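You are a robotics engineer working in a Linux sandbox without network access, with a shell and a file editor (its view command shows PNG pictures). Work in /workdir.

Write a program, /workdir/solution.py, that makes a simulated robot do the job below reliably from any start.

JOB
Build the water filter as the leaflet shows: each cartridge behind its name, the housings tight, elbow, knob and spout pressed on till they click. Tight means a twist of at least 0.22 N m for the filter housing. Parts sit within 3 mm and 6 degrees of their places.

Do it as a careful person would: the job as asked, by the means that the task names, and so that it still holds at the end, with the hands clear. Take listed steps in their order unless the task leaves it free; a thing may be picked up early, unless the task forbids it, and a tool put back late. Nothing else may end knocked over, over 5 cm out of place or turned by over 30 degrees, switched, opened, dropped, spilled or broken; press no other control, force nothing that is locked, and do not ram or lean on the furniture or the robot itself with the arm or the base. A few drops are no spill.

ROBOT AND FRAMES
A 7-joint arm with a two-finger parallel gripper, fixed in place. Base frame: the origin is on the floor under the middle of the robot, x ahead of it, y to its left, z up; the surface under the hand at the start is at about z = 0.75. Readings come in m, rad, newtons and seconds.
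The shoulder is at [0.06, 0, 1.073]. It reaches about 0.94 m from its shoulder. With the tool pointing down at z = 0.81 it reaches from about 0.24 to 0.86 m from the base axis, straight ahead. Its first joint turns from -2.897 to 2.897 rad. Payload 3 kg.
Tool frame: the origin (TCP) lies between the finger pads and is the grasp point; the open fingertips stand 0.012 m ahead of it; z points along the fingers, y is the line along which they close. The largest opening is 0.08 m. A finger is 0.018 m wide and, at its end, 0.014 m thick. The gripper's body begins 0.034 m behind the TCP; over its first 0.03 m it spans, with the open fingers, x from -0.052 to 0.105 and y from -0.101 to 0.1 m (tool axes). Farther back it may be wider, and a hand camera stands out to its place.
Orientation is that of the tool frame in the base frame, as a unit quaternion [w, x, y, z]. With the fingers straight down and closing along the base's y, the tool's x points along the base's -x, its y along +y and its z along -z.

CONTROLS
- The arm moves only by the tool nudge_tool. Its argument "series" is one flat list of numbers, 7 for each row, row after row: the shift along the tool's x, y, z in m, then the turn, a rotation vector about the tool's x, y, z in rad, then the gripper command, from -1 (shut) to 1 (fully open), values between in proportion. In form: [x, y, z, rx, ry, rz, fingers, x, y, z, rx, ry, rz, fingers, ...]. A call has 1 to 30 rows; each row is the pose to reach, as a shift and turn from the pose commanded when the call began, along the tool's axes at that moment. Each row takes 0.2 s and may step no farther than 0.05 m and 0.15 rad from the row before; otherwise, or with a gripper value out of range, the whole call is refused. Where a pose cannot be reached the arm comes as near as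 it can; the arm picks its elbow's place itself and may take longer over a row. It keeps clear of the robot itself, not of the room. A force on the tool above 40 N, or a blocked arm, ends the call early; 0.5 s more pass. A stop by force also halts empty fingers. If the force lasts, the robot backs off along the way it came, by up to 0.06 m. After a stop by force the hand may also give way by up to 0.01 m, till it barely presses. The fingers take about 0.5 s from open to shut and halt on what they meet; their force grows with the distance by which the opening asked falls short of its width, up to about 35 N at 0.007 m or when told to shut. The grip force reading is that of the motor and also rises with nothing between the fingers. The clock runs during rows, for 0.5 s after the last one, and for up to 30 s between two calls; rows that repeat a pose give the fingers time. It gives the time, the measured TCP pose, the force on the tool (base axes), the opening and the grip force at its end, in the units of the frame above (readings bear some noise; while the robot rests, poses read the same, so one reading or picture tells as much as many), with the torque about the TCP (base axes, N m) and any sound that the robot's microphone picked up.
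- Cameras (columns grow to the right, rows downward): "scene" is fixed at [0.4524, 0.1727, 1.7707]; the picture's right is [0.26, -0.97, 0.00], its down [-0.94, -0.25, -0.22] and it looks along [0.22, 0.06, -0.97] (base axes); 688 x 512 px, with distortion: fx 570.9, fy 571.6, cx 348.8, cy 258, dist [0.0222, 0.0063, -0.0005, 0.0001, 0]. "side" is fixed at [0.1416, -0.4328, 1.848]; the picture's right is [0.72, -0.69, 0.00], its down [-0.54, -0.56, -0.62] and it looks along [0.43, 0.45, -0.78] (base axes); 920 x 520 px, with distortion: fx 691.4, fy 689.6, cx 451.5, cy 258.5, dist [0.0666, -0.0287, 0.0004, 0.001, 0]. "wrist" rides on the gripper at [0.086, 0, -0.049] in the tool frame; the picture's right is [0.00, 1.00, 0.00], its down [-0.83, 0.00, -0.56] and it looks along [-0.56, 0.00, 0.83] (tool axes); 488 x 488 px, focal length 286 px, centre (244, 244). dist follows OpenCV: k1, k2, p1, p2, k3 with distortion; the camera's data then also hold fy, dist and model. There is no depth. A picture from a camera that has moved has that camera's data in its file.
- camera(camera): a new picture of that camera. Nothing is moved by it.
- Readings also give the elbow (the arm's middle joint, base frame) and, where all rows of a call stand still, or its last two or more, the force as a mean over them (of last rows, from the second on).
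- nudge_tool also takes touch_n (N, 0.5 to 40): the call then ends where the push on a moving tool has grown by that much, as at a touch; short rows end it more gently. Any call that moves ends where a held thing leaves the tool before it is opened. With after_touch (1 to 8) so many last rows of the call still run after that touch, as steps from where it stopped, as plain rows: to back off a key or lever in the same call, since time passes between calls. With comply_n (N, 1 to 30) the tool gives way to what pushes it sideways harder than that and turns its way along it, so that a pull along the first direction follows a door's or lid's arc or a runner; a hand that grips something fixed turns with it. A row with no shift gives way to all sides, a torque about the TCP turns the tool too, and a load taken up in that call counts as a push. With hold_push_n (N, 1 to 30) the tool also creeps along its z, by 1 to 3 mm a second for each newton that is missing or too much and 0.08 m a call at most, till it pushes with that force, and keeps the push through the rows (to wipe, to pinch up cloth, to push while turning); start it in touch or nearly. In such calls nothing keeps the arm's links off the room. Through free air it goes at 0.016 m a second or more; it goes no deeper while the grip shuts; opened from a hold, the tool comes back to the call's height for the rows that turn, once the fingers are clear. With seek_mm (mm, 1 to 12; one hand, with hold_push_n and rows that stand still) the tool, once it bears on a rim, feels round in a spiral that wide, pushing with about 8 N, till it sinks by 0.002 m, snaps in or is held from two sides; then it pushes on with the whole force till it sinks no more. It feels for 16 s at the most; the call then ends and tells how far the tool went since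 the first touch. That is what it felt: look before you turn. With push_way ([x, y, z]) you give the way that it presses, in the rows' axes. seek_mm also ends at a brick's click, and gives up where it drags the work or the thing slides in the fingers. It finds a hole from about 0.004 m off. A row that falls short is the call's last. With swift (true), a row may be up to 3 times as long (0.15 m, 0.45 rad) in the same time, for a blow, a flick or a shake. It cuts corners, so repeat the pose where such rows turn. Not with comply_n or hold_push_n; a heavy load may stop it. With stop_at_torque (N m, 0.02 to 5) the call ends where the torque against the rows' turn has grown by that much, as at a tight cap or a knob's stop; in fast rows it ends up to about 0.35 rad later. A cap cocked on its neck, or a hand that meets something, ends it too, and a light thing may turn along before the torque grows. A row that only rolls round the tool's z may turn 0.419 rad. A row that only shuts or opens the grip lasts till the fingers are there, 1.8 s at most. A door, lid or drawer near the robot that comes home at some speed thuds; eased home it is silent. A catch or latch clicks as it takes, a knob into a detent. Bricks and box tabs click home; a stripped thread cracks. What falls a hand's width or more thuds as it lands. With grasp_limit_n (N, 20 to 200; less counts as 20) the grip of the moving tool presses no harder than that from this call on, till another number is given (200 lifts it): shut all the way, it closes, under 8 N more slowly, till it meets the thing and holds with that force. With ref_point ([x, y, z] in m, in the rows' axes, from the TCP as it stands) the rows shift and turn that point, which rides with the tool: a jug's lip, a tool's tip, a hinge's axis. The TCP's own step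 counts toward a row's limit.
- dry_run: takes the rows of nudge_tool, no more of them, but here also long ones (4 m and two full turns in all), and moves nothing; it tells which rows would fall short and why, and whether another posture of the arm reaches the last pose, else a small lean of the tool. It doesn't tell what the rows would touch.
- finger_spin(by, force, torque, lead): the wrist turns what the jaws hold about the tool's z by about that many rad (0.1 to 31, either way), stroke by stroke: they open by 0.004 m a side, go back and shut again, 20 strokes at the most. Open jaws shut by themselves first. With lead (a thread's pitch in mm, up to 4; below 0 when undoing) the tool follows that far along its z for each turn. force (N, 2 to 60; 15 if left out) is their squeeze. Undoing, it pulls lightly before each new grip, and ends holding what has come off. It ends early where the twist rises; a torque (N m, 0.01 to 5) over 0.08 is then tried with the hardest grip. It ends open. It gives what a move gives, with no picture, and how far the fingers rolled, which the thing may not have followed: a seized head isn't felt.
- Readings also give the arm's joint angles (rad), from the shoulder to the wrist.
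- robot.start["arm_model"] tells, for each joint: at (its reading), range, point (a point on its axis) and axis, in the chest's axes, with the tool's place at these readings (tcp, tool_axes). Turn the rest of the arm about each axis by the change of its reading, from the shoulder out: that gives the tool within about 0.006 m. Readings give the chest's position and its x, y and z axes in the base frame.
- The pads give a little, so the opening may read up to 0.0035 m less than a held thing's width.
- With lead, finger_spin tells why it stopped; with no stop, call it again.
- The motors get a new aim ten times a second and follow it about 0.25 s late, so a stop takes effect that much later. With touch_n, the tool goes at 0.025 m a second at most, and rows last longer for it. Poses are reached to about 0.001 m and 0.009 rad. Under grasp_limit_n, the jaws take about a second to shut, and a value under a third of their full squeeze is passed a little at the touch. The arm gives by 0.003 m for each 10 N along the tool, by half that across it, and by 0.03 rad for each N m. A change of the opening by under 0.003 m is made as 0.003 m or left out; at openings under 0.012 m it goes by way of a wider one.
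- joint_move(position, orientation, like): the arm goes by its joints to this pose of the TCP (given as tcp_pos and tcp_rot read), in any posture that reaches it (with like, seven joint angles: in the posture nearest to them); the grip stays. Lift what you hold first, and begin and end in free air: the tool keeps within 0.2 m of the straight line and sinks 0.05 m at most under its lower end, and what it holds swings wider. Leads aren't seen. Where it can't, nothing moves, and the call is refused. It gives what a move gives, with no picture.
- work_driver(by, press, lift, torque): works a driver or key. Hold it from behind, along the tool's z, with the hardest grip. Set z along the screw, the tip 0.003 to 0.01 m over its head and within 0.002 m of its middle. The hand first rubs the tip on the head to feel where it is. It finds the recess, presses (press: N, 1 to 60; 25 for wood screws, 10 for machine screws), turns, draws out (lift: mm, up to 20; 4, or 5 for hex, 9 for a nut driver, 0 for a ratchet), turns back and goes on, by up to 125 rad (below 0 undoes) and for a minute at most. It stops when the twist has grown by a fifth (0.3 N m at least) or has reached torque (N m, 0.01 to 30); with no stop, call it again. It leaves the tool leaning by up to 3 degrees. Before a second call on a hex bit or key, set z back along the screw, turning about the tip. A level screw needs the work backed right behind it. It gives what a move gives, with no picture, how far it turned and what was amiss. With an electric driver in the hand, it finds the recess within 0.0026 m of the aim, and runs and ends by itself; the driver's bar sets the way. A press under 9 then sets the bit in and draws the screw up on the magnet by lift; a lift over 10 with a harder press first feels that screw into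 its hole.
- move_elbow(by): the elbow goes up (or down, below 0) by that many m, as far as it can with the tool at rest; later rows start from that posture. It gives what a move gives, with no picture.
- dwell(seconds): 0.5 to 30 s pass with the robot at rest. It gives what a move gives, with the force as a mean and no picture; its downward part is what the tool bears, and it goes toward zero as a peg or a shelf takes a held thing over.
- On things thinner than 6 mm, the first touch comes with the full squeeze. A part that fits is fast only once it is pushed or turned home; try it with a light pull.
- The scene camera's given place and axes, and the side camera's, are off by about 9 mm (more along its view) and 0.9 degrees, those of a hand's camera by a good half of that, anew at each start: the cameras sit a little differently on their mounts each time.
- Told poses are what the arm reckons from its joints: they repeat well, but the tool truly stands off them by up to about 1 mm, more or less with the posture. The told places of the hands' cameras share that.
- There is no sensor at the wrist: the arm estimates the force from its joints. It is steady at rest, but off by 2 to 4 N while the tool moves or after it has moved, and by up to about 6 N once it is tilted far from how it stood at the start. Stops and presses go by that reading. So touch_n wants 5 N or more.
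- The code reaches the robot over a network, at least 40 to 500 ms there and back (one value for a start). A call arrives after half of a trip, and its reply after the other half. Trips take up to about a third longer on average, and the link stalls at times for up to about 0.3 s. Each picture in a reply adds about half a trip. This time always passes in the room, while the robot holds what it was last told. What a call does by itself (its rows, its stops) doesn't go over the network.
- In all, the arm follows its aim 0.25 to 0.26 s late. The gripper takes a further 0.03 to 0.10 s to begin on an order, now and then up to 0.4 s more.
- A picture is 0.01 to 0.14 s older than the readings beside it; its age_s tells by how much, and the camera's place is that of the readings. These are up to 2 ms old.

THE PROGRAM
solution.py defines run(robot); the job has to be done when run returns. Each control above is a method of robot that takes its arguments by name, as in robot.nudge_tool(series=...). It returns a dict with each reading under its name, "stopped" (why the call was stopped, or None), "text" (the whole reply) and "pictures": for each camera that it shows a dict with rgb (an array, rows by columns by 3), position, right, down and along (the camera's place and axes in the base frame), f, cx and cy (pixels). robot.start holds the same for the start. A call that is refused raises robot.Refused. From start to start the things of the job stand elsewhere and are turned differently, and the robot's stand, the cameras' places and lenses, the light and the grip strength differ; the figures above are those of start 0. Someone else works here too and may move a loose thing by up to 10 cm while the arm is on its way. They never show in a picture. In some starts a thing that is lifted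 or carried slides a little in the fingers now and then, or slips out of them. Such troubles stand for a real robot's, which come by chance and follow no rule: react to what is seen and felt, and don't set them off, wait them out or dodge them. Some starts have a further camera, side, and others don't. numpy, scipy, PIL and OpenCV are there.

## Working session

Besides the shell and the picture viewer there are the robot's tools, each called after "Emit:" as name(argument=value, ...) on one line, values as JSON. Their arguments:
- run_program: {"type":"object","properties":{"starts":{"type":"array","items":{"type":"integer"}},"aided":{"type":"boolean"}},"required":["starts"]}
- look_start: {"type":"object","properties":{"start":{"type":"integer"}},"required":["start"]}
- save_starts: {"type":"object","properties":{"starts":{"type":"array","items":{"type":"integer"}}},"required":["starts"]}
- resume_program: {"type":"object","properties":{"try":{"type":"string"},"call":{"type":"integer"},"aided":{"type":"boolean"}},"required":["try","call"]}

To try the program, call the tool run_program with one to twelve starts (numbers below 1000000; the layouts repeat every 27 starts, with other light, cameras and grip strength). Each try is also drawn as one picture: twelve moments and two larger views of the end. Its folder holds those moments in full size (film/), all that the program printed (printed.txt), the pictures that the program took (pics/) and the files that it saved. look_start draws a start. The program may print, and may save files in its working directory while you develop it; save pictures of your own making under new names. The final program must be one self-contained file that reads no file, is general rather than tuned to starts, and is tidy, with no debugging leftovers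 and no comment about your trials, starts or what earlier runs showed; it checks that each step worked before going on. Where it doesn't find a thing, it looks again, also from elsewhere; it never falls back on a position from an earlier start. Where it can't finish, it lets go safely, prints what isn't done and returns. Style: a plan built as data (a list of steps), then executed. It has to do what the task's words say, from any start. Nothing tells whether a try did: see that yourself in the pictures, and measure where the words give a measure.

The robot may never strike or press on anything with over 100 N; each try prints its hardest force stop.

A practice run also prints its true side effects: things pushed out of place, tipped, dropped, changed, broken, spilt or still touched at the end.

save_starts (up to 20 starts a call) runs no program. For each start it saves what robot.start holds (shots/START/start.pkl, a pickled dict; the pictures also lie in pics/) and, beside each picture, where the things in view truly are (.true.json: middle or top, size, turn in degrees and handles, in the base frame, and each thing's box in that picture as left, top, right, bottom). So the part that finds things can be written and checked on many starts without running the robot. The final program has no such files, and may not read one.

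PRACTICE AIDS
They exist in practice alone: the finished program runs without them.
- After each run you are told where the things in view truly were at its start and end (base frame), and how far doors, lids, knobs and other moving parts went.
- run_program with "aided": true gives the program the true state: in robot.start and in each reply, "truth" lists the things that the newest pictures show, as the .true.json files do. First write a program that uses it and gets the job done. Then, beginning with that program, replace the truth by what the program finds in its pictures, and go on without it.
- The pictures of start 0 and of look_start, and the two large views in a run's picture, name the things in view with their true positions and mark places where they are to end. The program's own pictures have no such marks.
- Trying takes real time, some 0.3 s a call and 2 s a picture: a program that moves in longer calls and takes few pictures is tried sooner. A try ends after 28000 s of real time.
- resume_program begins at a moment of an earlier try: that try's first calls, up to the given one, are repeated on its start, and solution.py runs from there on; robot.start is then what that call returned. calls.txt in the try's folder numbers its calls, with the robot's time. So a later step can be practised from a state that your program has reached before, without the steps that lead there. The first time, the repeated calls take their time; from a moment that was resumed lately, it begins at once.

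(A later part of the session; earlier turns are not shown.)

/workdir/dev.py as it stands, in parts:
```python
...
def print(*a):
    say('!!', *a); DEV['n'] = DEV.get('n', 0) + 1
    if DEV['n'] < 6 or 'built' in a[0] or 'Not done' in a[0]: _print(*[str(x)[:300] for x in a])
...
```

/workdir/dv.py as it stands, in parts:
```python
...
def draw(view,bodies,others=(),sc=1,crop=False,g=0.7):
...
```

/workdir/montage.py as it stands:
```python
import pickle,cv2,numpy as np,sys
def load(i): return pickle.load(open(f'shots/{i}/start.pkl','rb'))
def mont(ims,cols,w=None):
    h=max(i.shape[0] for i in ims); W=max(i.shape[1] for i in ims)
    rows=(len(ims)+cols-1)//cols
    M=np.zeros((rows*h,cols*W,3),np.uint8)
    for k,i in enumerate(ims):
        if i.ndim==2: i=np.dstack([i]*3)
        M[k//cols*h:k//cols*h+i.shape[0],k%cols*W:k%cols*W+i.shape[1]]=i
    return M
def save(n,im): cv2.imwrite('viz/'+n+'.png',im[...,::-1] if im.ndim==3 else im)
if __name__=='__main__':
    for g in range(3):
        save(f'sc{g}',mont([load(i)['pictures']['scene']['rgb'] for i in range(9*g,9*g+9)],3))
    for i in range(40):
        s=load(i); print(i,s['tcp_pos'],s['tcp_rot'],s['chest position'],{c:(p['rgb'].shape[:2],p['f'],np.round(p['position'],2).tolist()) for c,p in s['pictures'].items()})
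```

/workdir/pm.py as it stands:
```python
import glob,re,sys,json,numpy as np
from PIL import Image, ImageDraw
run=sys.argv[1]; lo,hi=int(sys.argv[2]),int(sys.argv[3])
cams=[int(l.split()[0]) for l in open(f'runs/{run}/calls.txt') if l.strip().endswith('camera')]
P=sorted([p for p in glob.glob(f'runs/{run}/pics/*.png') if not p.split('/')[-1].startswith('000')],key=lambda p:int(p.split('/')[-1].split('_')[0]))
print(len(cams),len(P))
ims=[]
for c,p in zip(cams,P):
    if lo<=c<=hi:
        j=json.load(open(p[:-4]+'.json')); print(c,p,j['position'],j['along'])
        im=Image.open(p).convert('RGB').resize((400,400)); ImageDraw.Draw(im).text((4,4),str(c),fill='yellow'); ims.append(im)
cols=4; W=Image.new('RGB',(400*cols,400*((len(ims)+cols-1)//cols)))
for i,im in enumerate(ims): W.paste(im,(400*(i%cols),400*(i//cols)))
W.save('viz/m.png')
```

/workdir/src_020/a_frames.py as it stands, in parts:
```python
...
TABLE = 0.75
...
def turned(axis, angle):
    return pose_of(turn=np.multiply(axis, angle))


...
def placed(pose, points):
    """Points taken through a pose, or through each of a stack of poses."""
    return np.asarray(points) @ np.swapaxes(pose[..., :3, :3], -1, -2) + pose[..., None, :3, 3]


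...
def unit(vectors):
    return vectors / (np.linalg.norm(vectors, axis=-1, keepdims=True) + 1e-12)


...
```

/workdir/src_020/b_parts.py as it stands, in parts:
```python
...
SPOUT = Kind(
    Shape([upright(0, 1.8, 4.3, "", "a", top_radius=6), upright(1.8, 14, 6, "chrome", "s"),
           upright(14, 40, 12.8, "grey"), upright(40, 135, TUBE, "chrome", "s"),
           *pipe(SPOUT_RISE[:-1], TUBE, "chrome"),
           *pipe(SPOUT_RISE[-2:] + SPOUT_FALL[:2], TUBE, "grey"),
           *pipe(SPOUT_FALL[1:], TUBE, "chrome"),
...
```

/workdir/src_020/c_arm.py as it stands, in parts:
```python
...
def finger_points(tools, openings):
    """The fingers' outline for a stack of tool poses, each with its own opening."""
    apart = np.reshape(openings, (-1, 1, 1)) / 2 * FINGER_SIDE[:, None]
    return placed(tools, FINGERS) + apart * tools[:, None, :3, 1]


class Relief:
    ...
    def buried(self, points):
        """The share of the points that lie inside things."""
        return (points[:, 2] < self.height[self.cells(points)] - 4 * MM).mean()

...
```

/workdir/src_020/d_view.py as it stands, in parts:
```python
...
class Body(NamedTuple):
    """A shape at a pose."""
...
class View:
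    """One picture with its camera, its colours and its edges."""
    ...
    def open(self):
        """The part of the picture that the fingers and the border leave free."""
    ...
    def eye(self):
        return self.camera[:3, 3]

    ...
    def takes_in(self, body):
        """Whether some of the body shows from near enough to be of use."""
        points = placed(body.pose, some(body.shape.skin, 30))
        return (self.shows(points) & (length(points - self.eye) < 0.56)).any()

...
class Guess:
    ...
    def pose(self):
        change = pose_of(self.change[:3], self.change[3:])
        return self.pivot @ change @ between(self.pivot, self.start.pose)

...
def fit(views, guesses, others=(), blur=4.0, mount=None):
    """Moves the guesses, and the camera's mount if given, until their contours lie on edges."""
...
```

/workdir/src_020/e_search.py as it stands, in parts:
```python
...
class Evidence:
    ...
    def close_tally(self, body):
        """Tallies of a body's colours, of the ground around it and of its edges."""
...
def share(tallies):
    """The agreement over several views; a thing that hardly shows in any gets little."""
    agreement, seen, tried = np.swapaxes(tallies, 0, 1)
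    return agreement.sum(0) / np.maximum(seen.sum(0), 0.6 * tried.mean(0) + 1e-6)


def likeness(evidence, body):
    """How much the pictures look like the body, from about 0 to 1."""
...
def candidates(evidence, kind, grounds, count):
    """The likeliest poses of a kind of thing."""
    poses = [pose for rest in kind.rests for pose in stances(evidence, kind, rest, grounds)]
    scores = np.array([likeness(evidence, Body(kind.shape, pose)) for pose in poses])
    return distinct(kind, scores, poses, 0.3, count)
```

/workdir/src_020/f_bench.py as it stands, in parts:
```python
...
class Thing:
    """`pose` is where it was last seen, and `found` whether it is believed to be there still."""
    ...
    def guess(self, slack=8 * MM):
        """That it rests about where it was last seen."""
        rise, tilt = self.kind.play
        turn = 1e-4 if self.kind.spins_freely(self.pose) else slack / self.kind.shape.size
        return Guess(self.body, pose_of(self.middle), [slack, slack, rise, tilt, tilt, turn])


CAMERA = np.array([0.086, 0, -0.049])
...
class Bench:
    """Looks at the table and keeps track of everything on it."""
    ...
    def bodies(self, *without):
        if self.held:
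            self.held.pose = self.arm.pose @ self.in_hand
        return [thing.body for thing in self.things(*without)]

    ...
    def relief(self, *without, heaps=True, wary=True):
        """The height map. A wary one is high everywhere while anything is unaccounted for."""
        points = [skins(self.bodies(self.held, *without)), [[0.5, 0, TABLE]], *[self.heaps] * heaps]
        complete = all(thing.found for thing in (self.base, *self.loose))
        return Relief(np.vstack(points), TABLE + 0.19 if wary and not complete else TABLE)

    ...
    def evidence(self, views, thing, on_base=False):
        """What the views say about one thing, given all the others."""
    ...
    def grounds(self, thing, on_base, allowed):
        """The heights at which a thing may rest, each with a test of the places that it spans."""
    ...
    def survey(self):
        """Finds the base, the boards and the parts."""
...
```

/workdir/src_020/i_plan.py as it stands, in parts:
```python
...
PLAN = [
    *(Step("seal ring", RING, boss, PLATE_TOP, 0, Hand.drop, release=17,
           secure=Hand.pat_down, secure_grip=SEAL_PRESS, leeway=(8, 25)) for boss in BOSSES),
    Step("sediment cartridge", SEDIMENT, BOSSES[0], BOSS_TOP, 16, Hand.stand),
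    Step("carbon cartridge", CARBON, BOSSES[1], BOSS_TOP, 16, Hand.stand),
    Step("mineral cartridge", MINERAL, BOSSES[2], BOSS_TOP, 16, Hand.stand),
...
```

View /workdir/viz/m.png

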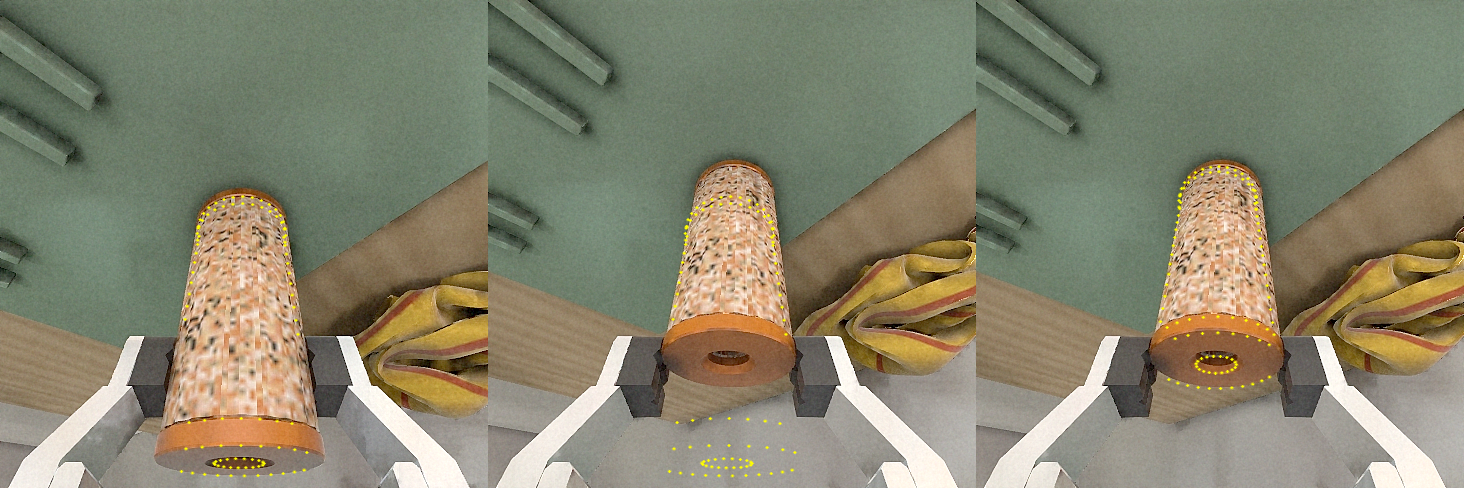

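```bash
cd /workdir && for d in runs/01[5-9]_* runs/020_*; do s=$(grep -i -E "slipped|slid" $d/printed.txt | sort | uniq -c | tr '\n' ';' | cut -c1-200); e=$(tail -1 $d/printed.txt | cut -c1-50); echo "$(basename $d) | $e | $s"; done; cat t33.py; cat t34.py
```

```text
015_start1 | Not done: [] |       1 spout: it has slid in the fingers;      2 spout: the part slipped from the fingers;
015_start6 | Not done: [] | 
016_start0 | The water filter is built. | 
016_start10 | The water filter is built. |       1 spout: the part slipped from the fingers;
016_start13 | The water filter is built. | 
016_start14 | The water filter is built. |       1 spout: it has slid in the fingers;
016_start16 | The water filter is built. | 
016_start2 | The water filter is built. | 
016_start20 | The water filter is built. |       1 knob: it has slid in the fingers;
016_start23 |  | 
016_start7 | The water filter is built. | 
016_start8 | The water filter is built. | 
017_start23 | The water filter is built. |       1 spout: it has slid in the fingers;
017_start27 | The water filter is built. |       1 seal ring: it has slid in the fingers;
017_start29 |  | 
017_start30 | Not done: seal ring, seal ring, seal ring, sedimen | 
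017_start31 | Not done: sediment cartridge, carbon cartridge, mi |       1 sediment cartridge: the part slipped from the fingers;
017_start32 | Not done: spout | 
017_start34 | Not done: spout | 
017_start36 | The water filter is built. | 
017_start37 | Not done: spout | 
017_start40 |  | 
017_start41 |  | 
017_start47 |  | 
018_start56 | Not done: seal ring, seal ring, seal ring, sedimen | 
018_start57 | Not done: seal ring, seal ring, sediment cartridge | 
018_start58 | Not done: knob, spout | 
018_start59 | The water filter is built. |       1 housing: the part slipped from the fingers;      1 mineral cartridge: the part slipped from the fingers;      1 spout: it has slid in the fingers;
018_start61 | Not done: seal ring, seal ring, seal ring, sedimen | 
018_start64 | The water filter is built. |       1 elbow: the part slipped from the fingers;
018_start67 | The water filter is built. | 
018_start68 | The water filter is built. | 
018_start74 | Not done: seal ring, seal ring, sediment cartridge | 
019_start101 | The water filter is built. | 
019_start58 | The water filter is built. |       1 housing: the part slipped from the fingers;      1 seal ring: it has slid in the fingers;      1 spout: it has slid in the fingers;
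019_start66 | The water filter is built. |       1 spout: it has slid in the fingers;
019_start70 | The water filter is built. | 
019_start76 | The water filter is built. |       1 sediment cartridge: the part slipped from the fingers;      1 spout: it has slid in the fingers;      1 spout: the part slipped from the fingers;
019_start79 | The water filter is built. | 
019_start83 | The water filter is built. | 
019_start84 | The water filter is built. | 
019_start88 | The water filter is built. | 
020_start100 | The water filter is built. |       1 knob: the part slipped from the fingers;
020_start102 | The water filter is built. | 
020_start105 | The water filter is built. | 
020_start107 | Not done: mineral cartridge, housing, housing, hou |       1 mineral cartridge: the part slipped from the fingers;
020_start82 | The water filter is built. | 
020_start92 | The water filter is built. | 
020_start96 | The water filter is built. |       1 knob: it has slid in the fingers;
020_start98 | The water filter is built. | 
020_start99 | The water filter is built. | 
from t20 import *
class HoldB(Hold):
    GAIN=0.08; TIGHT=0.4*MM
    def appearance(self, pose, tool, view, leeway, slide=None, turns=True):
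        angles=np.array([2,3,3])*DEG
        if not turns: angles=np.minimum(angles,self.TIGHT/length(placed(between(tool,pose),self.shape.outline)).max())
        guess = Guess(Body(self.shape, pose), tool @ turned(Y, self.downward),[leeway[0], 0.5 * MM, leeway[1], *angles])
        if slide is not None:
            guess.change, guess.doubt = slide, guess.doubt * [1, 1, 2, 1, 3, 1]
        fit([view], [guess], blur=2 if slide is None else 6)
        return guess
    def update(self, in_hand, tool, view):
        swing, self.downward = self.downward_in(tool) - self.downward, self.downward_in(tool)
        across_sight = length(unit(tool[:3, 3] - view.eye)[:2])
        likely = (0.03 + np.array([np.sin(swing) ** 2, 2 * across_sight ** 6])) * MM
        pose = tool @ in_hand @ np.linalg.inv(self.bias)
        best = self.appearance(pose, tool, view, likely, turns=False)
        rival = self.appearance(pose, tool, view, likely)
        if rival.support>best.support+self.GAIN: best=rival
        for leeway, gain in ((likely, 0.1), ((3 * MM, 2 * MM), 0.3)):
            if best.support < self.clarity - gain:
                rival = max((self.appearance(pose, tool, view, leeway, slide) for slide in SLIDES), key=lambda guess: guess.support)
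                if rival.support > best.support + gain:
                    best = rival
        if best.support < support([view], Body(self.shape, pose)) + 0.15:
            return in_hand
        return between(tool, best.pose @ self.bias)
class HoldC(HoldB): GAIN=0.15
class Still(Hold):
    def update(self,i,t,v): return i
def err(v,name,ih):
    T=[t for t in v.truth if name.split()[0] in t['name'] and 'board' not in t['name']]
    p=v.tool@ih; m=placed(p,KINDS[name].shape.middle[None])[0]; t=min(T,key=lambda t:length(m-t['centre']))
    e=(m-t['centre'])*1000; tilt=np.degrees(np.arccos(np.clip(p[2,2],-1,1)))
    return length(e[:2]),e[2],tilt-t['tilt']
if __name__=='__main__':
  R=[]
  for d in sorted(sum((glob.glob('runs/'+p) for p in sys.argv[2:]),[])):
    pat=d[5:]
    if not os.path.exists(d+'/states.pkl'): continue
    S=[s[:7] for s in sequences(pat)]; V=load_run(pat,[c for s in S for c in s])
    for s in S:
        v0=V[s[0]]; name=v0.held.name; ih0=np.linalg.inv(v0.state['grip'][0]); rows=[]
        for H in (Still,Hold,Hold):
            h=H(KINDS[name],ih0,v0.tool,v0); ih=ih0; row=[]
            for c in s[1:]:
                ih=h.update(ih,V[c].tool,V[c]); row.append(err(V[c],name,ih))
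            rows.append(row)
        R.append((pat,name,s,np.array(rows),v0.state['grip'][1]))
  pickle.dump(R,open(sys.argv[1],'wb'))
import pickle,numpy as np
np.set_printoptions(precision=2,suppress=True,linewidth=170)
R=pickle.load(open('h1.pkl','rb'))+pickle.load(open('h2.pkl','rb'))
for n in sorted({r[1] for r in R}):
    E=np.array([r[3][:,-1] for r in R if r[1]==n])
    print(n,len(E),'xy rms',np.sqrt((E[:,:,0]**2).mean(0)),'>2.5:',(E[:,:,0]>2.5).sum(0),'z rms',np.sqrt((E[:,:,1]**2).mean(0)),'tilt rms',np.sqrt((E[:,:,2]**2).mean(0)),'>2.5:',(abs(E[:,:,2])>2.5).sum(0))
for p,n,s,E,w in R:
    e=E[:,-1]
    if 'ring' not in n and (np.ptp(e[1:,0])>1.2 or np.ptp(abs(e[1:,2]))>1.5 or e[2,0]>3 or abs(e[2,2])>3): print(p,n[:8],s[-1],'xy',e[:,0].round(1),'z',e[:,1].round(0),'tilt',e[:,2].round(0))
```

```bash
cd /workdir && for d in runs/01[5-9]_*; do [ -f $d/trace.txt ] && grep -n -q "slipped" $d/trace.txt && { echo "== $d"; grep -B5 -A2 "!!.*slipped" $d/trace.txt | cut -c1-190; }; done | head -150
```

```text
== runs/015_start1
[448]   support spout 0.59 err[1.3, -0.5, -2.3] z0.756 t4 y-90.0
[453]   grasped w=9.3 bias [-0.4, -2.0, -0.2] [-0.6, -0.0, 0.6] 0.73
[455]   hold [-0.5, 0.4, -0.0] [-0.1, 1.3, -0.3] sup 0.74 err[0.3, 0.1, -2.3] z0.781 t4 y-90.0
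[455]   bring to base lean 1.2
[456]     nudge_tool {} z=0.9599 F [1.1, -0.6, -0.2] w 0.0 stopped in row 10: the held thing left the tool; the commanded pose is now the measured one
[456] !! spout: the part slipped from the fingers
[458]   FIND spout
[463]   spot spout True 2 err[1.7, -1.2, -0.8] z0.75 t94 y162.0
--
[496]   hold sup 0.70 err[2.4, 0.9, -1.1] z0.795 t1 y-119.0
[496]   support board 0.89 err[0.1, 0.2, -8.7] z0.75 t0 y-89.0
[499]   hold sup 0.71 err[2.4, 1.4, -0.5] z0.779 t1 y-120.0
[499]   support board 0.86 err[0.1, 0.2, -8.7] z0.75 t0 y-89.0
[501]     nudge_tool {'touch_n': 8.0} z=0.8981 F [-0.3, 0.7, 1.7] w 0.0 stopped in row 1: the held thing left the tool; the commanded pose is now the measured one
[501] !! spout: the part slipped from the fingers
[503]   FIND spout
[510]   spot spout True 2 err[1.4, -0.9, -0.6] z0.754 t6 y-107.0
== runs/016_start10
[184]   support spout 0.76 err[1.3, 0.1, -1.2] z0.756 t4 y-91.0
[189]   grasped w=9.5 bias [0.4, -0.8, -0.9] [-0.1, -0.1, 0.5] 0.82
[191]   hold [-0.2, -0.3, 1.0] [-0.1, -0.1, -0.1] sup 0.81 err[0.7, 0.1, -1.7] z0.782 t4 y-91.0
[191]   bring to base lean 0.3
[192]     nudge_tool {} z=1.0103 F [1.2, 0.7, -0.8] w 0.0 stopped in row 4: the held thing left the tool; the commanded pose is now the measured one
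[192] !! spout: the part slipped from the fingers
[194]   FIND spout
[199]   spot spout True 2 err[2.0, 0.1, -0.1] z0.749 t96 y153.0
== runs/017_start31
[145]   support sediment cartridge 0.76 err[-1.3, -0.3, -1.3] z0.758 t0
[150]   grasped w=40.7 bias [-1.2, -0.7, -1.3] [-0.0, 0.6, 0.0] 0.52
[152]   hold sup 0.54 err[-1.3, -1.3, -1.9] z0.783 t1
[152]   bring to base lean 29.7
[153]     nudge_tool {} z=0.8881 F [0.1, 4.2, -3.3] w 0.0 stopped in row 24: the held thing left the tool; the commanded pose is now the measured one
[153] !! sediment cartridge: the part slipped from the fingers
[155]   FIND sediment cartridge
[160]   spot sediment cartridge True 2 err[-0.8, -1.0, -0.3] z0.748 t90
== runs/018_start59
[451]   support mineral cartridge 0.59 err[0.9, -0.2, 0.1] z0.758 t0
[455]   grasped w=40.3 bias [0.1, 0.1, 0.4] [-0.1, -0.0, -0.0] 0.57
[457]   hold sup 0.52 err[-0.3, -0.9, 0.1] z0.783 t0
[457]   bring to base lean 19.8
[458]     nudge_tool {} z=0.9205 F [-0.2, -0.2, 0.5] w 0.0 stopped in row 13: the held thing left the tool; the commanded pose is now the measured one
[458] !! mineral cartridge: the part slipped from the fingers
[460]   FIND mineral cartridge
[465]   spot mineral cartridge True 2 err[0.9, -0.1, -0.4] z0.755 t90
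--
[567]   stayed housing True 0.77 err[-0.3, -0.2, 0.2] z0.758 t0
[567]   grasp housing w40 lean 0.5
[570]   support housing 0.58 err[-0.2, -0.5, 0.5] z0.758 t0
[575]   grasped w=38.9 bias [-0.9, 0.2, -0.4] [-0.2, 0.3, -0.0] 0.56
[576]     nudge_tool {} z=0.9086 F [-2.6, -0.8, 1.3] w 0.0 stopped in row 5: the held thing left the tool; the commanded pose is now the measured one
[576] !! housing: the part slipped from the fingers
[578]   FIND housing
[585]   spot housing True 2 err[-0.2, -1.2, 0.0] z0.758 t0
== runs/018_start64
[549]   support elbow 0.58 err[-0.5, 1.0, -1.1] z0.76 t0 y-148.0
[554]   grasped w=18.0 bias [0.5, -0.8, 2.1] [-1.2, -1.5, -2.0] 0.79
[556]   hold [-0.0, -0.3, -0.0] [-0.5, -0.5, 0.5] sup 0.43 err[1.0, 1.9, -0.6] z0.784 t1 y-146.0
[556]   bring to base lean 50.6
[557]     nudge_tool {} z=0.9648 F [-3.2, -0.6, -0.4] w 0.0 heard: thud | stopped in row 13: the held thing left the tool; the commanded pose is now the measured one
[557] !! elbow: the part slipped from the fingers
[559]   FIND elbow
[563]   spot elbow True 2 err[-0.4, -0.3, 0.6] z0.756 t90 y168.0
== runs/019_start58
[277]   support housing 0.65 err[-0.5, -0.6, 0.5] z0.758 t0
[281]   grasped w=39.0 bias [0.6, 0.2, -0.5] [0.5, -0.3, 0.0] 0.62
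[283]   hold [-0.0, -0.1, 6.2] [1.9, -0.4, -0.1] sup 0.20 err[1.1, -1.9, 18.9] z0.758 t0
[283]   bring to base lean 1.8
[284]     nudge_tool {} z=0.9119 F [-0.2, 1.8, -2.2] w 0.0 stopped in row 1: the held thing left the tool; the commanded pose is now the measured one
[284] !! housing: the part slipped from the fingers
[286]   FIND housing
[292]   spot housing True 2 err[-0.8, -0.3, 0.8] z0.758 t0
== runs/019_start76
[187]   support sediment cartridge 0.50 err[1.1, -0.4, 0.8] z0.758 t0
[192]   grasped w=40.4 bias [-0.4, 0.1, -3.2] [1.1, -1.0, -0.0] 0.45
[194]   hold sup 0.38 err[0.3, -0.6, 0.5] z0.783 t1
[194]   bring to base lean 19.7
[195]     nudge_tool {} z=0.8892 F [0.6, 0.5, -0.5] w 0.0 stopped in row 13: the held thing left the tool; the commanded pose is now the measured one
[195] !! sediment cartridge: the part slipped from the fingers
[197]   FIND sediment cartridge
[203]   spot sediment cartridge True 2 err[0.4, -0.9, 1.1] z0.751 t90
--
[597]   support spout 0.65 err[-1.0, -1.1, 0.5] z0.757 t3 y58.0
[602]   grasped w=9.4 bias [1.0, -1.4, -1.9] [-0.5, -0.2, -0.8] 0.67
[604]   hold sup 0.65 err[-0.3, -0.4, 0.9] z0.782 t3 y58.0
[604]   bring to base lean 0.2
[605]     nudge_tool {} z=0.9603 F [1.2, 0.5, 0.7] w 0.0 stopped in row 12: the held thing left the tool; the commanded pose is now the measured one
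[605] !! spout: the part slipped from the fingers
[607]   FIND spout
[614]   spot spout True 2 err[-0.2, -0.6, 0.3] z0.748 t94 y-180.0
```

```bash
cd /workdir && export OMP_NUM_THREADS=1 && cat runs/020_start82/printed.txt; grep -c . runs/020_start82/calls.txt; grep -c . runs/020_start92/calls.txt; sed -n 1,140p runs/020_start82/calls.txt | grep camera | tr '\n' ';'; python3 pm.py 020_start82 0 50 | head -3
```

```text
looking round: the spout is nowhere to be seen
The water filter is built.
596
541
2 4.4 s camera;5 8.2 s camera;8 12.0 s camera;10 14.9 s camera;13 18.8 s camera;16 29.6 s camera;20 38.2 s camera;23 44.3 s camera;28 64.4 s camera;34 92.1 s camera;38 104.8 s camera;42 118.5 s camera;45 131.4 s camera;48 168.2 s camera;51 172.4 s camera;54 176.3 s camera;57 180.3 s camera;60 184.4 s camera;63 204.3 s camera;66 208.3 s camera;69 212.3 s camera;71 215.8 s camera;75 250.8 s camera;78 254.8 s camera;81 258.8 s camera;83 262.0 s camera;85 265.2 s camera;88 269.2 s camera;92 308.3 s camera;95 312.3 s camera;97 315.3 s camera;100 319.1 s camera;103 323.1 s camera;106 335.1 s camera;109 343.1 s camera;112 349.2 s camera;117 369.5 s camera;122 394.9 s camera;126 407.7 s camera;130 423.4 s camera;134 434.8 s camera;137 470.2 s camera;140 479.3 s camera;146 146
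2 runs/020_start82/pics/002_wrist.png [0.6025, -0.232, 1.1311] [0.3368, -0.0393, -0.9408]
5 runs/020_start82/pics/006_wrist.png [0.5795, -0.0728, 1.1313] [0.334, 0.0025, -0.9426]
```

View /workdir/viz/m.png

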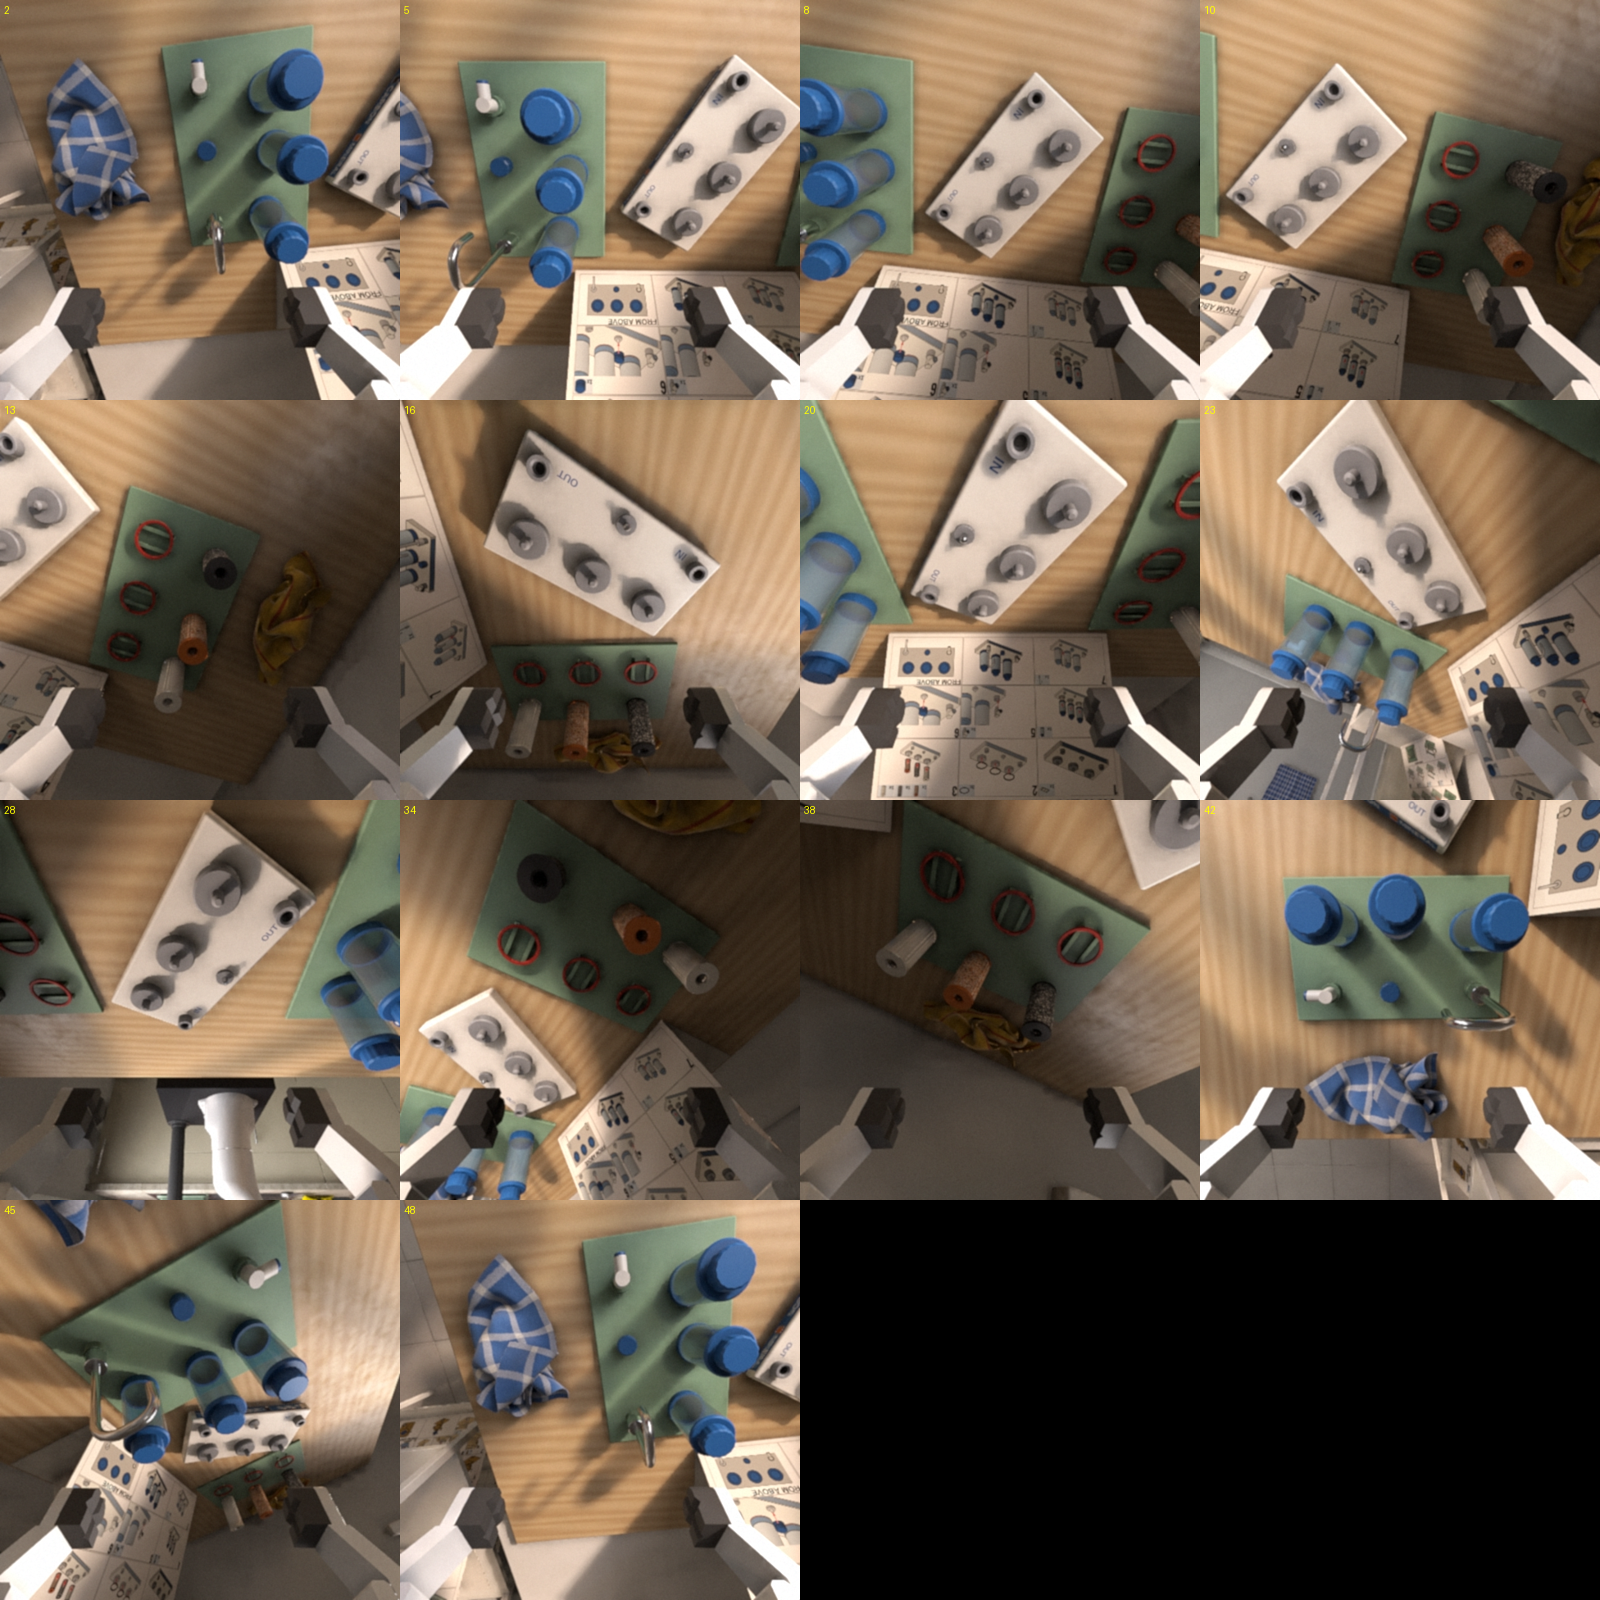

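Emit:
save_starts(starts=[82])

```text
shots/82: start.pkl, pics/000_scene.true.json, pics/000_wrist.true.json, pics/000_side.true.json
```

```bash
cd /workdir && cat src/e_search.py
```

```text
# ---------------------------------------------------------------------------------------------
# Searching pictures for a thing
# ---------------------------------------------------------------------------------------------

def peaks(scores, places, apart, count):
    """Indices of the highest scores whose places lie apart."""
    chosen, left = [], np.argsort(-scores)
    while len(left) and len(chosen) < count:
        chosen.append(left[0])
        left = left[length(places[left] - places[left[0]]) > apart]
    return chosen


class Evidence:
    """What a view says for or against a thing, leaving out what known things explain."""

    def __init__(self, view, known, plate=np.empty((0, 3))):
        self.view = view
        self.free = np.float32(view.open * (1 - view.cover(known))).ravel()
        self.on_plate = view.cover(plate).ravel()
        self.grain = self.free * view.grain.ravel()
        self.maps = {}

    def colour(self, name):
        """Agreement with a colour, or with "ground", for each pixel."""
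        if name not in self.maps:
            ground = {"green": 1, "wood": 1, "grey": self.on_plate}
            parts = ground if name == "ground" else {name: 1}
            colour = sum(np.float32(self.view.colours[part]).ravel() * weight
                         for part, weight in parts.items())
            doubtful = self.on_plate * np.float32(name in ("grey", "white", "black", "chrome"))
            self.maps[name] = self.free * colour * (1 - 0.45 * doubtful)
        return self.maps[name]

    def pixels_of(self, name):
        rows, columns = np.nonzero(self.colour(name).reshape(self.view.open.shape) > 0.5)
        return np.c_[columns, rows]

    def tally(self, points, names, offsets=np.zeros((1, 3))):
        """For coloured points at each offset: their agreement, and how many of them show."""
        view, camera = self.view, self.view.camera
        local = (np.float32(offsets @ camera[:3, :3])[:, None]
                 + np.float32((points - camera[:3, 3]) @ camera[:3, :3]))
        where = view.index(np.float32(view.centre)
                           + view.focal * local[..., :2] / np.maximum(local[..., 2:], 1e-3))
        agreement = sum((self.colour(name)[where[:, names == name]].sum(1) for name in set(names)),
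                        np.zeros(len(offsets)))
        return agreement, self.free[where].sum(1), np.full(len(offsets), len(points))

    def close_tally(self, body):
        """Tallies of a body's colours, of the ground around it and of its edges."""
        view, eye, (shape, pose) = self.view, self.view.eye, body
        coat, names = placed(pose, some(shape.coat, 300)), some(shape.coat_colour, 300)
        facing = ~hidden(coat + 2 * MM * unit(eye - coat), eye, [body])
        points, tangents = contour(body, eye)
        visible = ~hidden(points, eye, [body])
        points, tangents = points[visible], tangents[visible]
        aside = (3 * MM + 0.03 * shape.size) * unit(np.cross(tangents, eye - points))
        around = np.vstack([points + aside, points - aside])
        around = around[~hidden(around + 0.2 * unit(around - eye), eye, [body])]
        pixels, along = view.directions(points, tangents)
        edge = view.index(pixels)
        agreement = (self.grain[edge] * (along @ [1, -1j]) ** 2).real.sum()
        return (self.tally(coat[facing], names[facing]),
                self.tally(around, np.full(len(around), shape.ground)),
                ([agreement], [self.free[edge].sum()], [len(edge)]))


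def share(tallies):
    """The agreement over several views; a thing that hardly shows in any gets little."""
    agreement, seen, tried = np.swapaxes(tallies, 0, 1)
    return agreement.sum(0) / np.maximum(seen.sum(0), 0.6 * tried.mean(0) + 1e-6)


def likeness(evidence, body):
    """How much the pictures look like the body, from about 0 to 1."""
    tallies = [each.close_tally(body) for each in evidence if each.view.takes_in(body)]
    if not tallies:
        return 0.0
    colour, ground, edges = (share(part)[0] for part in zip(*tallies))
    return 0.5 * colour * (0.2 + 0.8 * ground) + 0.5 * edges * (0.3 + 0.7 * colour)


def glance(evidence, inside, names, around, ground, places):
    """A quick score at each place: the colours of some points, and ground at others."""
    colour = share([each.tally(inside, names, places) for each in evidence])
    return colour * (0.1 + share([each.tally(around, np.full(len(around), ground), places)
                                  for each in evidence]))


def stances(evidence, kind, rest, grounds):
    """Promising poses of a thing in one of its rests. A ground is a height and a test of places."""
    shape, coat = kind.shape, placed(rest, kind.shape.coat)
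    shiny = shape.coat_colour == "chrome"
    top = np.argmax(coat[:, 2] - 0.01 * length(coat - coat.mean(0)) - shiny)
    rest, anchor = shifted(rest, coat[top] * [-1, -1, 0]), coat[top] * Z
    places = [np.empty((0, 3))]
    for height, spans in grounds:
        seen = np.vstack([each.view.onto_level(each.pixels_of(shape.coat_colour[top]),
                                               height + anchor[2]) for each in evidence])
        cells = np.unique(np.round(seen[:, :2] / kind.spacing) @ [1, 1j]) * kind.spacing
        seen = np.c_[cells.real, cells.imag, np.full(len(cells), height)]
        places.append(seen[spans(seen)])
    places = np.vstack(places)
    around = some(Relief(placed(rest, shape.skin), -1).fringe(2 + (shape.size > 0.1)), 24)
    inside, names = placed(rest, some(shape.coat, 24)), some(shape.coat_colour, 24)
    peak, peak_names = anchor + 0.5 * kind.spacing * circle(Z, 3), shape.coat_colour[[top] * 3]
    yaws, weights = [0.0], 0.2 + share([each.tally(peak, peak_names, places) for each in evidence])
    if not kind.spins_freely(rest):
        yaws = spread(0, 2 * np.pi, min(2 * kind.spacing / shape.size, 20 * DEG))[1:]
        halo = anchor + np.percentile(length(around[:, :2]), 25) * circle(Z, 12)
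        scores = glance(evidence, peak, peak_names, halo, shape.ground, places)
        places, weights = places[np.argsort(-scores)[:800]], 1.0
    scores, poses = [], []
    for yaw in yaws:
        turn = turned(Z, yaw)
        score = weights * glance(evidence, placed(turn, inside), names, placed(turn, around),
                                 shape.ground, places)
        for best in peaks(score, places, 1.9 * kind.spacing, 3 + 20 // len(yaws)):
            scores.append(score[best])
            poses.append(shifted(turn @ rest, places[best]))
    return distinct(kind, np.array(scores), poses, 0.12, 20)


def distinct(kind, scores, poses, apart, count):
    """The best poses that differ from each other by some share of the thing's size."""
    shape = kind.shape
    ends = shape.middle + shape.size * np.array([Z, -Z, Y * (not kind.round)])
    marks = [placed(pose, ends).ravel() for pose in poses]
    return [poses[k] for k in peaks(scores, np.array(marks), apart * shape.size, count)]


def candidates(evidence, kind, grounds, count):
    """The likeliest poses of a kind of thing."""
    poses = [pose for rest in kind.rests for pose in stances(evidence, kind, rest, grounds)]
    scores = np.array([likeness(evidence, Body(kind.shape, pose)) for pose in poses])
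    return distinct(kind, scores, poses, 0.3, count)
```

```bash
cd /workdir && export OMP_NUM_THREADS=1 && cat shots/82/pics/000_scene.true.json | python3 -c "
import json,sys
for t in json.load(sys.stdin):
    if 'spout' in t['name'] or 'elbow' in t['name']: print(t)
"; cat > rp.py <<'E'
# offline replay of a clean run's survey from its pictures
from dv import *
import json
from PIL import Image
def pics(run):
    P=sorted([p[:-4] for p in glob.glob(f'runs/{run}/pics/*_wrist.png') if not p.split('/')[-1].startswith('000')],key=lambda p:int(p.split('/')[-1].split('_')[0]))
    return P
def load(p,w,mount):
    j=json.load(open(p+'.json')); j['rgb']=np.array(Image.open(p+'.png').convert('RGB'))
    r,d,a=map(np.array,(j['right'],j['down'],j['along']))
    x=unit(-0.83*d-0.56*a); z=unit(-0.56*d+0.83*a); R=np.c_[x,r,z]
    tool=np.eye(4); tool[:3,:3]=Rotation.from_matrix(R).as_matrix(); tool[:3,3]=np.array(j['position'])-tool[:3,:3]@CAMERA
    v=View(j,mount,np.split(finger_points(tool[None],w)[0],2)); v.tool=tool; return v
class Fake:
    Refused=Exception
    def __init__(s,n): s.start=pickle.load(open(f'shots/{n}/start.pkl','rb'))
def bench_for(run,n):
    b=Bench(Fake(n),[Thing(s.name,s.kind) for s in PLAN]); P=pics(run); b.seen=[]
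    b.go=lambda t:None
    def snap():
        v=load(P[len(b.seen)],.08,b.mount); b.seen.append(v); return v
    b.snap=snap; b.look_at=lambda *a,**k:snap()
    return b
def truth(n):
    T={}
    for f in glob.glob(f'shots/{n}/pics/*.true.json'):
        for t in json.load(open(f)): T[t['name'],tuple(np.round(t.get('centre',[0]),2))]=t
    return list(T.values())
E
cat > t38.py <<'E'
from rp import *
b=bench_for('020_start82',82)
class Stop(Exception): pass
def loc(t): raise Stop
b.locate=loc
try: b.survey()
except Stop: pass
print(len(b.seen),[(t.name,t.found) for t in b.loose if not t.found],b.mount.cast)
sp=b.loose[-1]; V=b.seen; wide,close=V[:5],V[9:13]
pickle.dump(([(t.name,t.pose,t.found) for t in (b.base,*b.boards,*b.loose)],b.mount.offset,b.mount.cast),open('/tmp/s82.pkl','wb'))
t=[t for t in truth(82) if 'spout' in t['name']][0]
ev=b.evidence(close+wide,sp)
lev=[ (TABLE+0.008) ]
C=candidates(ev,SPOUT,b.grounds(sp,False,lambda p:np.ones(len(p),bool)),5)
for p in C:
    g=replace(sp,pose=p).guess(3*SPOUT.spacing); fit(close+wide,[g],b.bodies(sp),blur=4.7)
    print(p[:3,3],p[2,2].round(2),'like',round(likeness(ev,Body(SPOUT.shape,p)),2),'->',g.pose[:3,3],round(likeness(ev,g.body),2),round(g.support,2))
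for h in b.holders:
    hp=b.tray.pose@h
    S=[(likeness(ev,Body(SPOUT.shape,hp@turned(Z,y)@SPOUT.rests[0])),y) for y in np.arange(0,6.28,.1)]
    s,y=max(S); p=hp@turned(Z,y)@SPOUT.rests[0]
    g=replace(sp,pose=p).guess(3*SPOUT.spacing); fit(close+wide,[g],b.bodies(sp),blur=4.7)
    print('holder',hp[:3,3],round(s,2),y,'->',g.pose[:3,3],round(likeness(ev,g.body),2),round(g.support,2))
    T=[e.close_tally(g.body) for e in ev if e.view.takes_in(g.body)]
    print([round(float(share(part)[0]),2) for part in zip(*T)])
    if s>.2: save('m',mont([draw(v,[g.body],crop=400) for v in close+wide if v.takes_in(g.body)],4))
print(t)
E
python3 t38.py
```

```text
13 [('spout', False)] [ 0.107 -0.029]Traceback (most recent call last):
  File "<string>", line 4, in <module>
    if 'spout' in t['name'] or 'elbow' in t['name']: print(t)
                  ~^^^^^^^^
TypeError: string indices must be integers, not 'str'
Traceback (most recent call last):
  File "/workdir/t38.py", line 11, in <module>
    t=[t for t in truth(82) if 'spout' in t['name']][0]
                  ~~~~~^^^^
  File "/workdir/rp.py", line 27, in truth
    for t in json.load(open(f)): T[t['name'],tuple(np.round(t.get('centre',[0]),2))]=t
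                                   ~^^^^^^^^
TypeError: string indices must be integers, not 'str'
```

```bash
cd /workdir && export OMP_NUM_THREADS=1 && head -c 600 shots/82/pics/000_scene.true.json; echo; sed -i "s/for t in json.load(open(f)): T/for t in json.load(open(f))['things']: T/" rp.py && python3 t38.py
```

```text
{"time_s": 0.0, "things": [{"name": "filter base", "centre": [0.642, 0.096, 0.779], "size": [0.27, 0.14, 0.058], "yaw": -32.0, "tilt": 0, "foot_top_z": [0.75, 0.808], "box": [309, 235, 377, 367]}, {"name": "seal ring", "centre": [0.575, 0.315, 0.768], "size": [0.058, 0.058, 0.004], "yaw": 92.0, "tilt": 0, "foot_top_z": [0.766, 0.77], "box": [247, 341, 277, 370]}, {"name": "sediment cartridge", "centre": [0.785, 0.418, 0.803], "size": [0.042, 0.042, 0.09], "yaw": 155.0, "tilt": 0, "foot_top_z": [0.758, 0.848], "box": [179, 241, 209, 279]}, {"name": "seal ring", "centre": [0.673, 0.318, 0.768], 
13 [('spout', False)] [ 0.107 -0.029]
[0.592 0.033 0.765] -0.06 like 0.43 -> [0.591 0.038 0.763] 0.25 0.39
[ 0.708 -0.026  0.763] 0.0 like 0.43 -> [ 0.71  -0.018  0.765] 0.54 0.38
[ 0.68  -0.008  0.763] 0.0 like 0.41 -> [0.688 0.006 0.762] 0.24 0.57
[ 0.808 -0.124  0.773] -0.06 like 0.35 -> [ 0.806 -0.13   0.774] 0.38 0.35
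[ 0.775 -0.221  0.76 ] 1.0 like 0.31 -> [ 0.773 -0.223  0.759] 0.42 0.56
holder [ 0.558 -0.223  0.757] 0.14 1.5 -> [ 0.553 -0.225  0.756] 0.14 0.25
[0.26, 0.87, 0.11]
holder [ 0.773 -0.221  0.756] 0.35 4.7 -> [ 0.773 -0.223  0.759] 0.41 0.56
[0.54, 0.93, 0.48]
{'name': 'filter spout', 'centre': [0.744, -0.223, 0.844], 'size': [0.026, 0.079, 0.17], 'yaw': -89.0, 'tilt': 3, 'foot_top_z': [0.757, 0.932], 'box': [496, 185, 530, 222]}
```

```bash
cd /workdir && export OMP_NUM_THREADS=1 && cat > t38.py <<'E'
from rp import *
b=bench_for('020_start82',82)
class Stop(Exception): pass
def loc(t): raise Stop
b.locate=loc
_c=candidates
import dv
def cand(ev,kind,gr,count):
    C=_c(ev,kind,gr,12 if kind is SPOUT else count)
    if kind is SPOUT:
        sp=b.loose[-1]; V=[e.view for e in ev]; ims=[]
        for p in C:
            g=replace(sp,pose=p).guess(3*SPOUT.spacing); fit(V,[g],b.bodies(sp),blur=4.7)
            R=b.relief(sp,heaps=False,wary=False)
            print(p[:3,3],p[2,2].round(2),'like',round(likeness(ev,Body(SPOUT.shape,p)),2),'bur',R.buried(placed(p,SPOUT.shape.outline)).round(2),'->',g.pose[:3,3],round(likeness(ev,g.body),2),round(g.support,2),R.buried(placed(g.pose,SPOUT.shape.outline)).round(2))
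            ims.append(draw(b.seen[1],[g.body],sc=.8))
        if not os.path.exists('/tmp/done'): save('m',mont(ims[:8],4)); open('/tmp/done','w')
        print()
    return C[:count]
dv.candidates=cand
try: b.survey()
except Stop: pass
E
rm -f /tmp/done; python3 t38.py
```

```text
[0.486 0.136 0.765] -0.06 like 0.4 bur 0.69 -> [0.485 0.131 0.761] 0.07 0.26 0.89
[0.526 0.197 0.765] -0.06 like 0.39 bur 0.74 -> [0.538 0.201 0.773] 0.38 0.33 0.83
[0.508 0.168 0.765] -0.06 like 0.37 bur 0.65 -> [0.513 0.157 0.764] 0.59 0.42 0.81
[0.52  0.187 0.765] -0.06 like 0.36 bur 0.69 -> [0.524 0.175 0.764] 0.55 0.4 0.8
[0.54  0.216 0.765] -0.06 like 0.36 bur 0.72 -> [0.553 0.214 0.763] 0.52 0.45 0.85
[ 0.808 -0.121  0.765] -0.06 like 0.35 bur 0.58 -> [ 0.808 -0.122  0.768] 0.36 0.3 0.57
[ 0.768 -0.221  0.76 ] 1.0 like 0.33 bur 0.0 -> [ 0.773 -0.222  0.758] 0.41 0.55 0.0
[0.504 0.165 0.765] -0.06 like 0.32 bur 0.78 -> [0.505 0.158 0.769] 0.06 0.28 0.87
[ 0.91  -0.111  0.765] -0.06 like 0.27 bur 0.34 -> [ 0.903 -0.11   0.766] 0.22 0.29 0.3
[0.492 0.145 0.765] -0.06 like 0.27 bur 0.79 -> [0.49  0.132 0.765] 0.03 0.32 0.89
[ 0.924 -0.11   0.765] -0.06 like 0.27 bur 0.28 -> [ 0.93  -0.099  0.768] 0.26 0.23 0.24
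[ 0.782 -0.214  0.76 ] 1.0 like 0.27 bur 0.0 -> [ 0.773 -0.222  0.758] 0.42 0.55 0.0

[0.614 0.028 0.793] -0.06 like 0.3 bur 0.05 -> [0.607 0.023 0.802] 0.26 0.23 0.13
[0.656 0.127 0.793] -0.06 like 0.3 bur 0.04 -> [0.656 0.132 0.794] 0.3 0.29 0.37
[0.602 0.05  0.793] -0.06 like 0.29 bur 0.11 -> [0.606 0.053 0.784] 0.3 0.25 0.26
[0.696 0.008 0.793] -0.06 like 0.29 bur 0.03 -> [ 0.705 -0.005  0.784] 0.3 0.25 0.14
[0.603 0.065 0.793] -0.06 like 0.28 bur 0.05 -> [0.599 0.056 0.8  ] 0.29 0.23 0.12
[0.616 0.033 0.793] -0.06 like 0.28 bur 0.01 -> [0.617 0.019 0.784] 0.29 0.21 0.04
[0.671 0.059 0.791] 0.0 like 0.28 bur 0.04 -> [0.665 0.074 0.791] 0.27 0.19 0.03
[0.612 0.009 0.791] 0.0 like 0.28 bur 0.03 -> [0.604 0.006 0.794] 0.25 0.26 0.08
[0.663 0.086 0.791] 0.0 like 0.28 bur 0.02 -> [0.666 0.096 0.778] 0.28 0.23 0.17
[0.676 0.014 0.791] 0.0 like 0.28 bur 0.01 -> [0.683 0.006 0.793] 0.29 0.22 0.03
[0.59  0.033 0.791] 0.0 like 0.27 bur 0.03 -> [0.594 0.032 0.77 ] 0.2 0.23 0.12
[0.628 0.125 0.791] 0.0 like 0.27 bur 0.1 -> [0.634 0.118 0.782] 0.21 0.25 0.27
```

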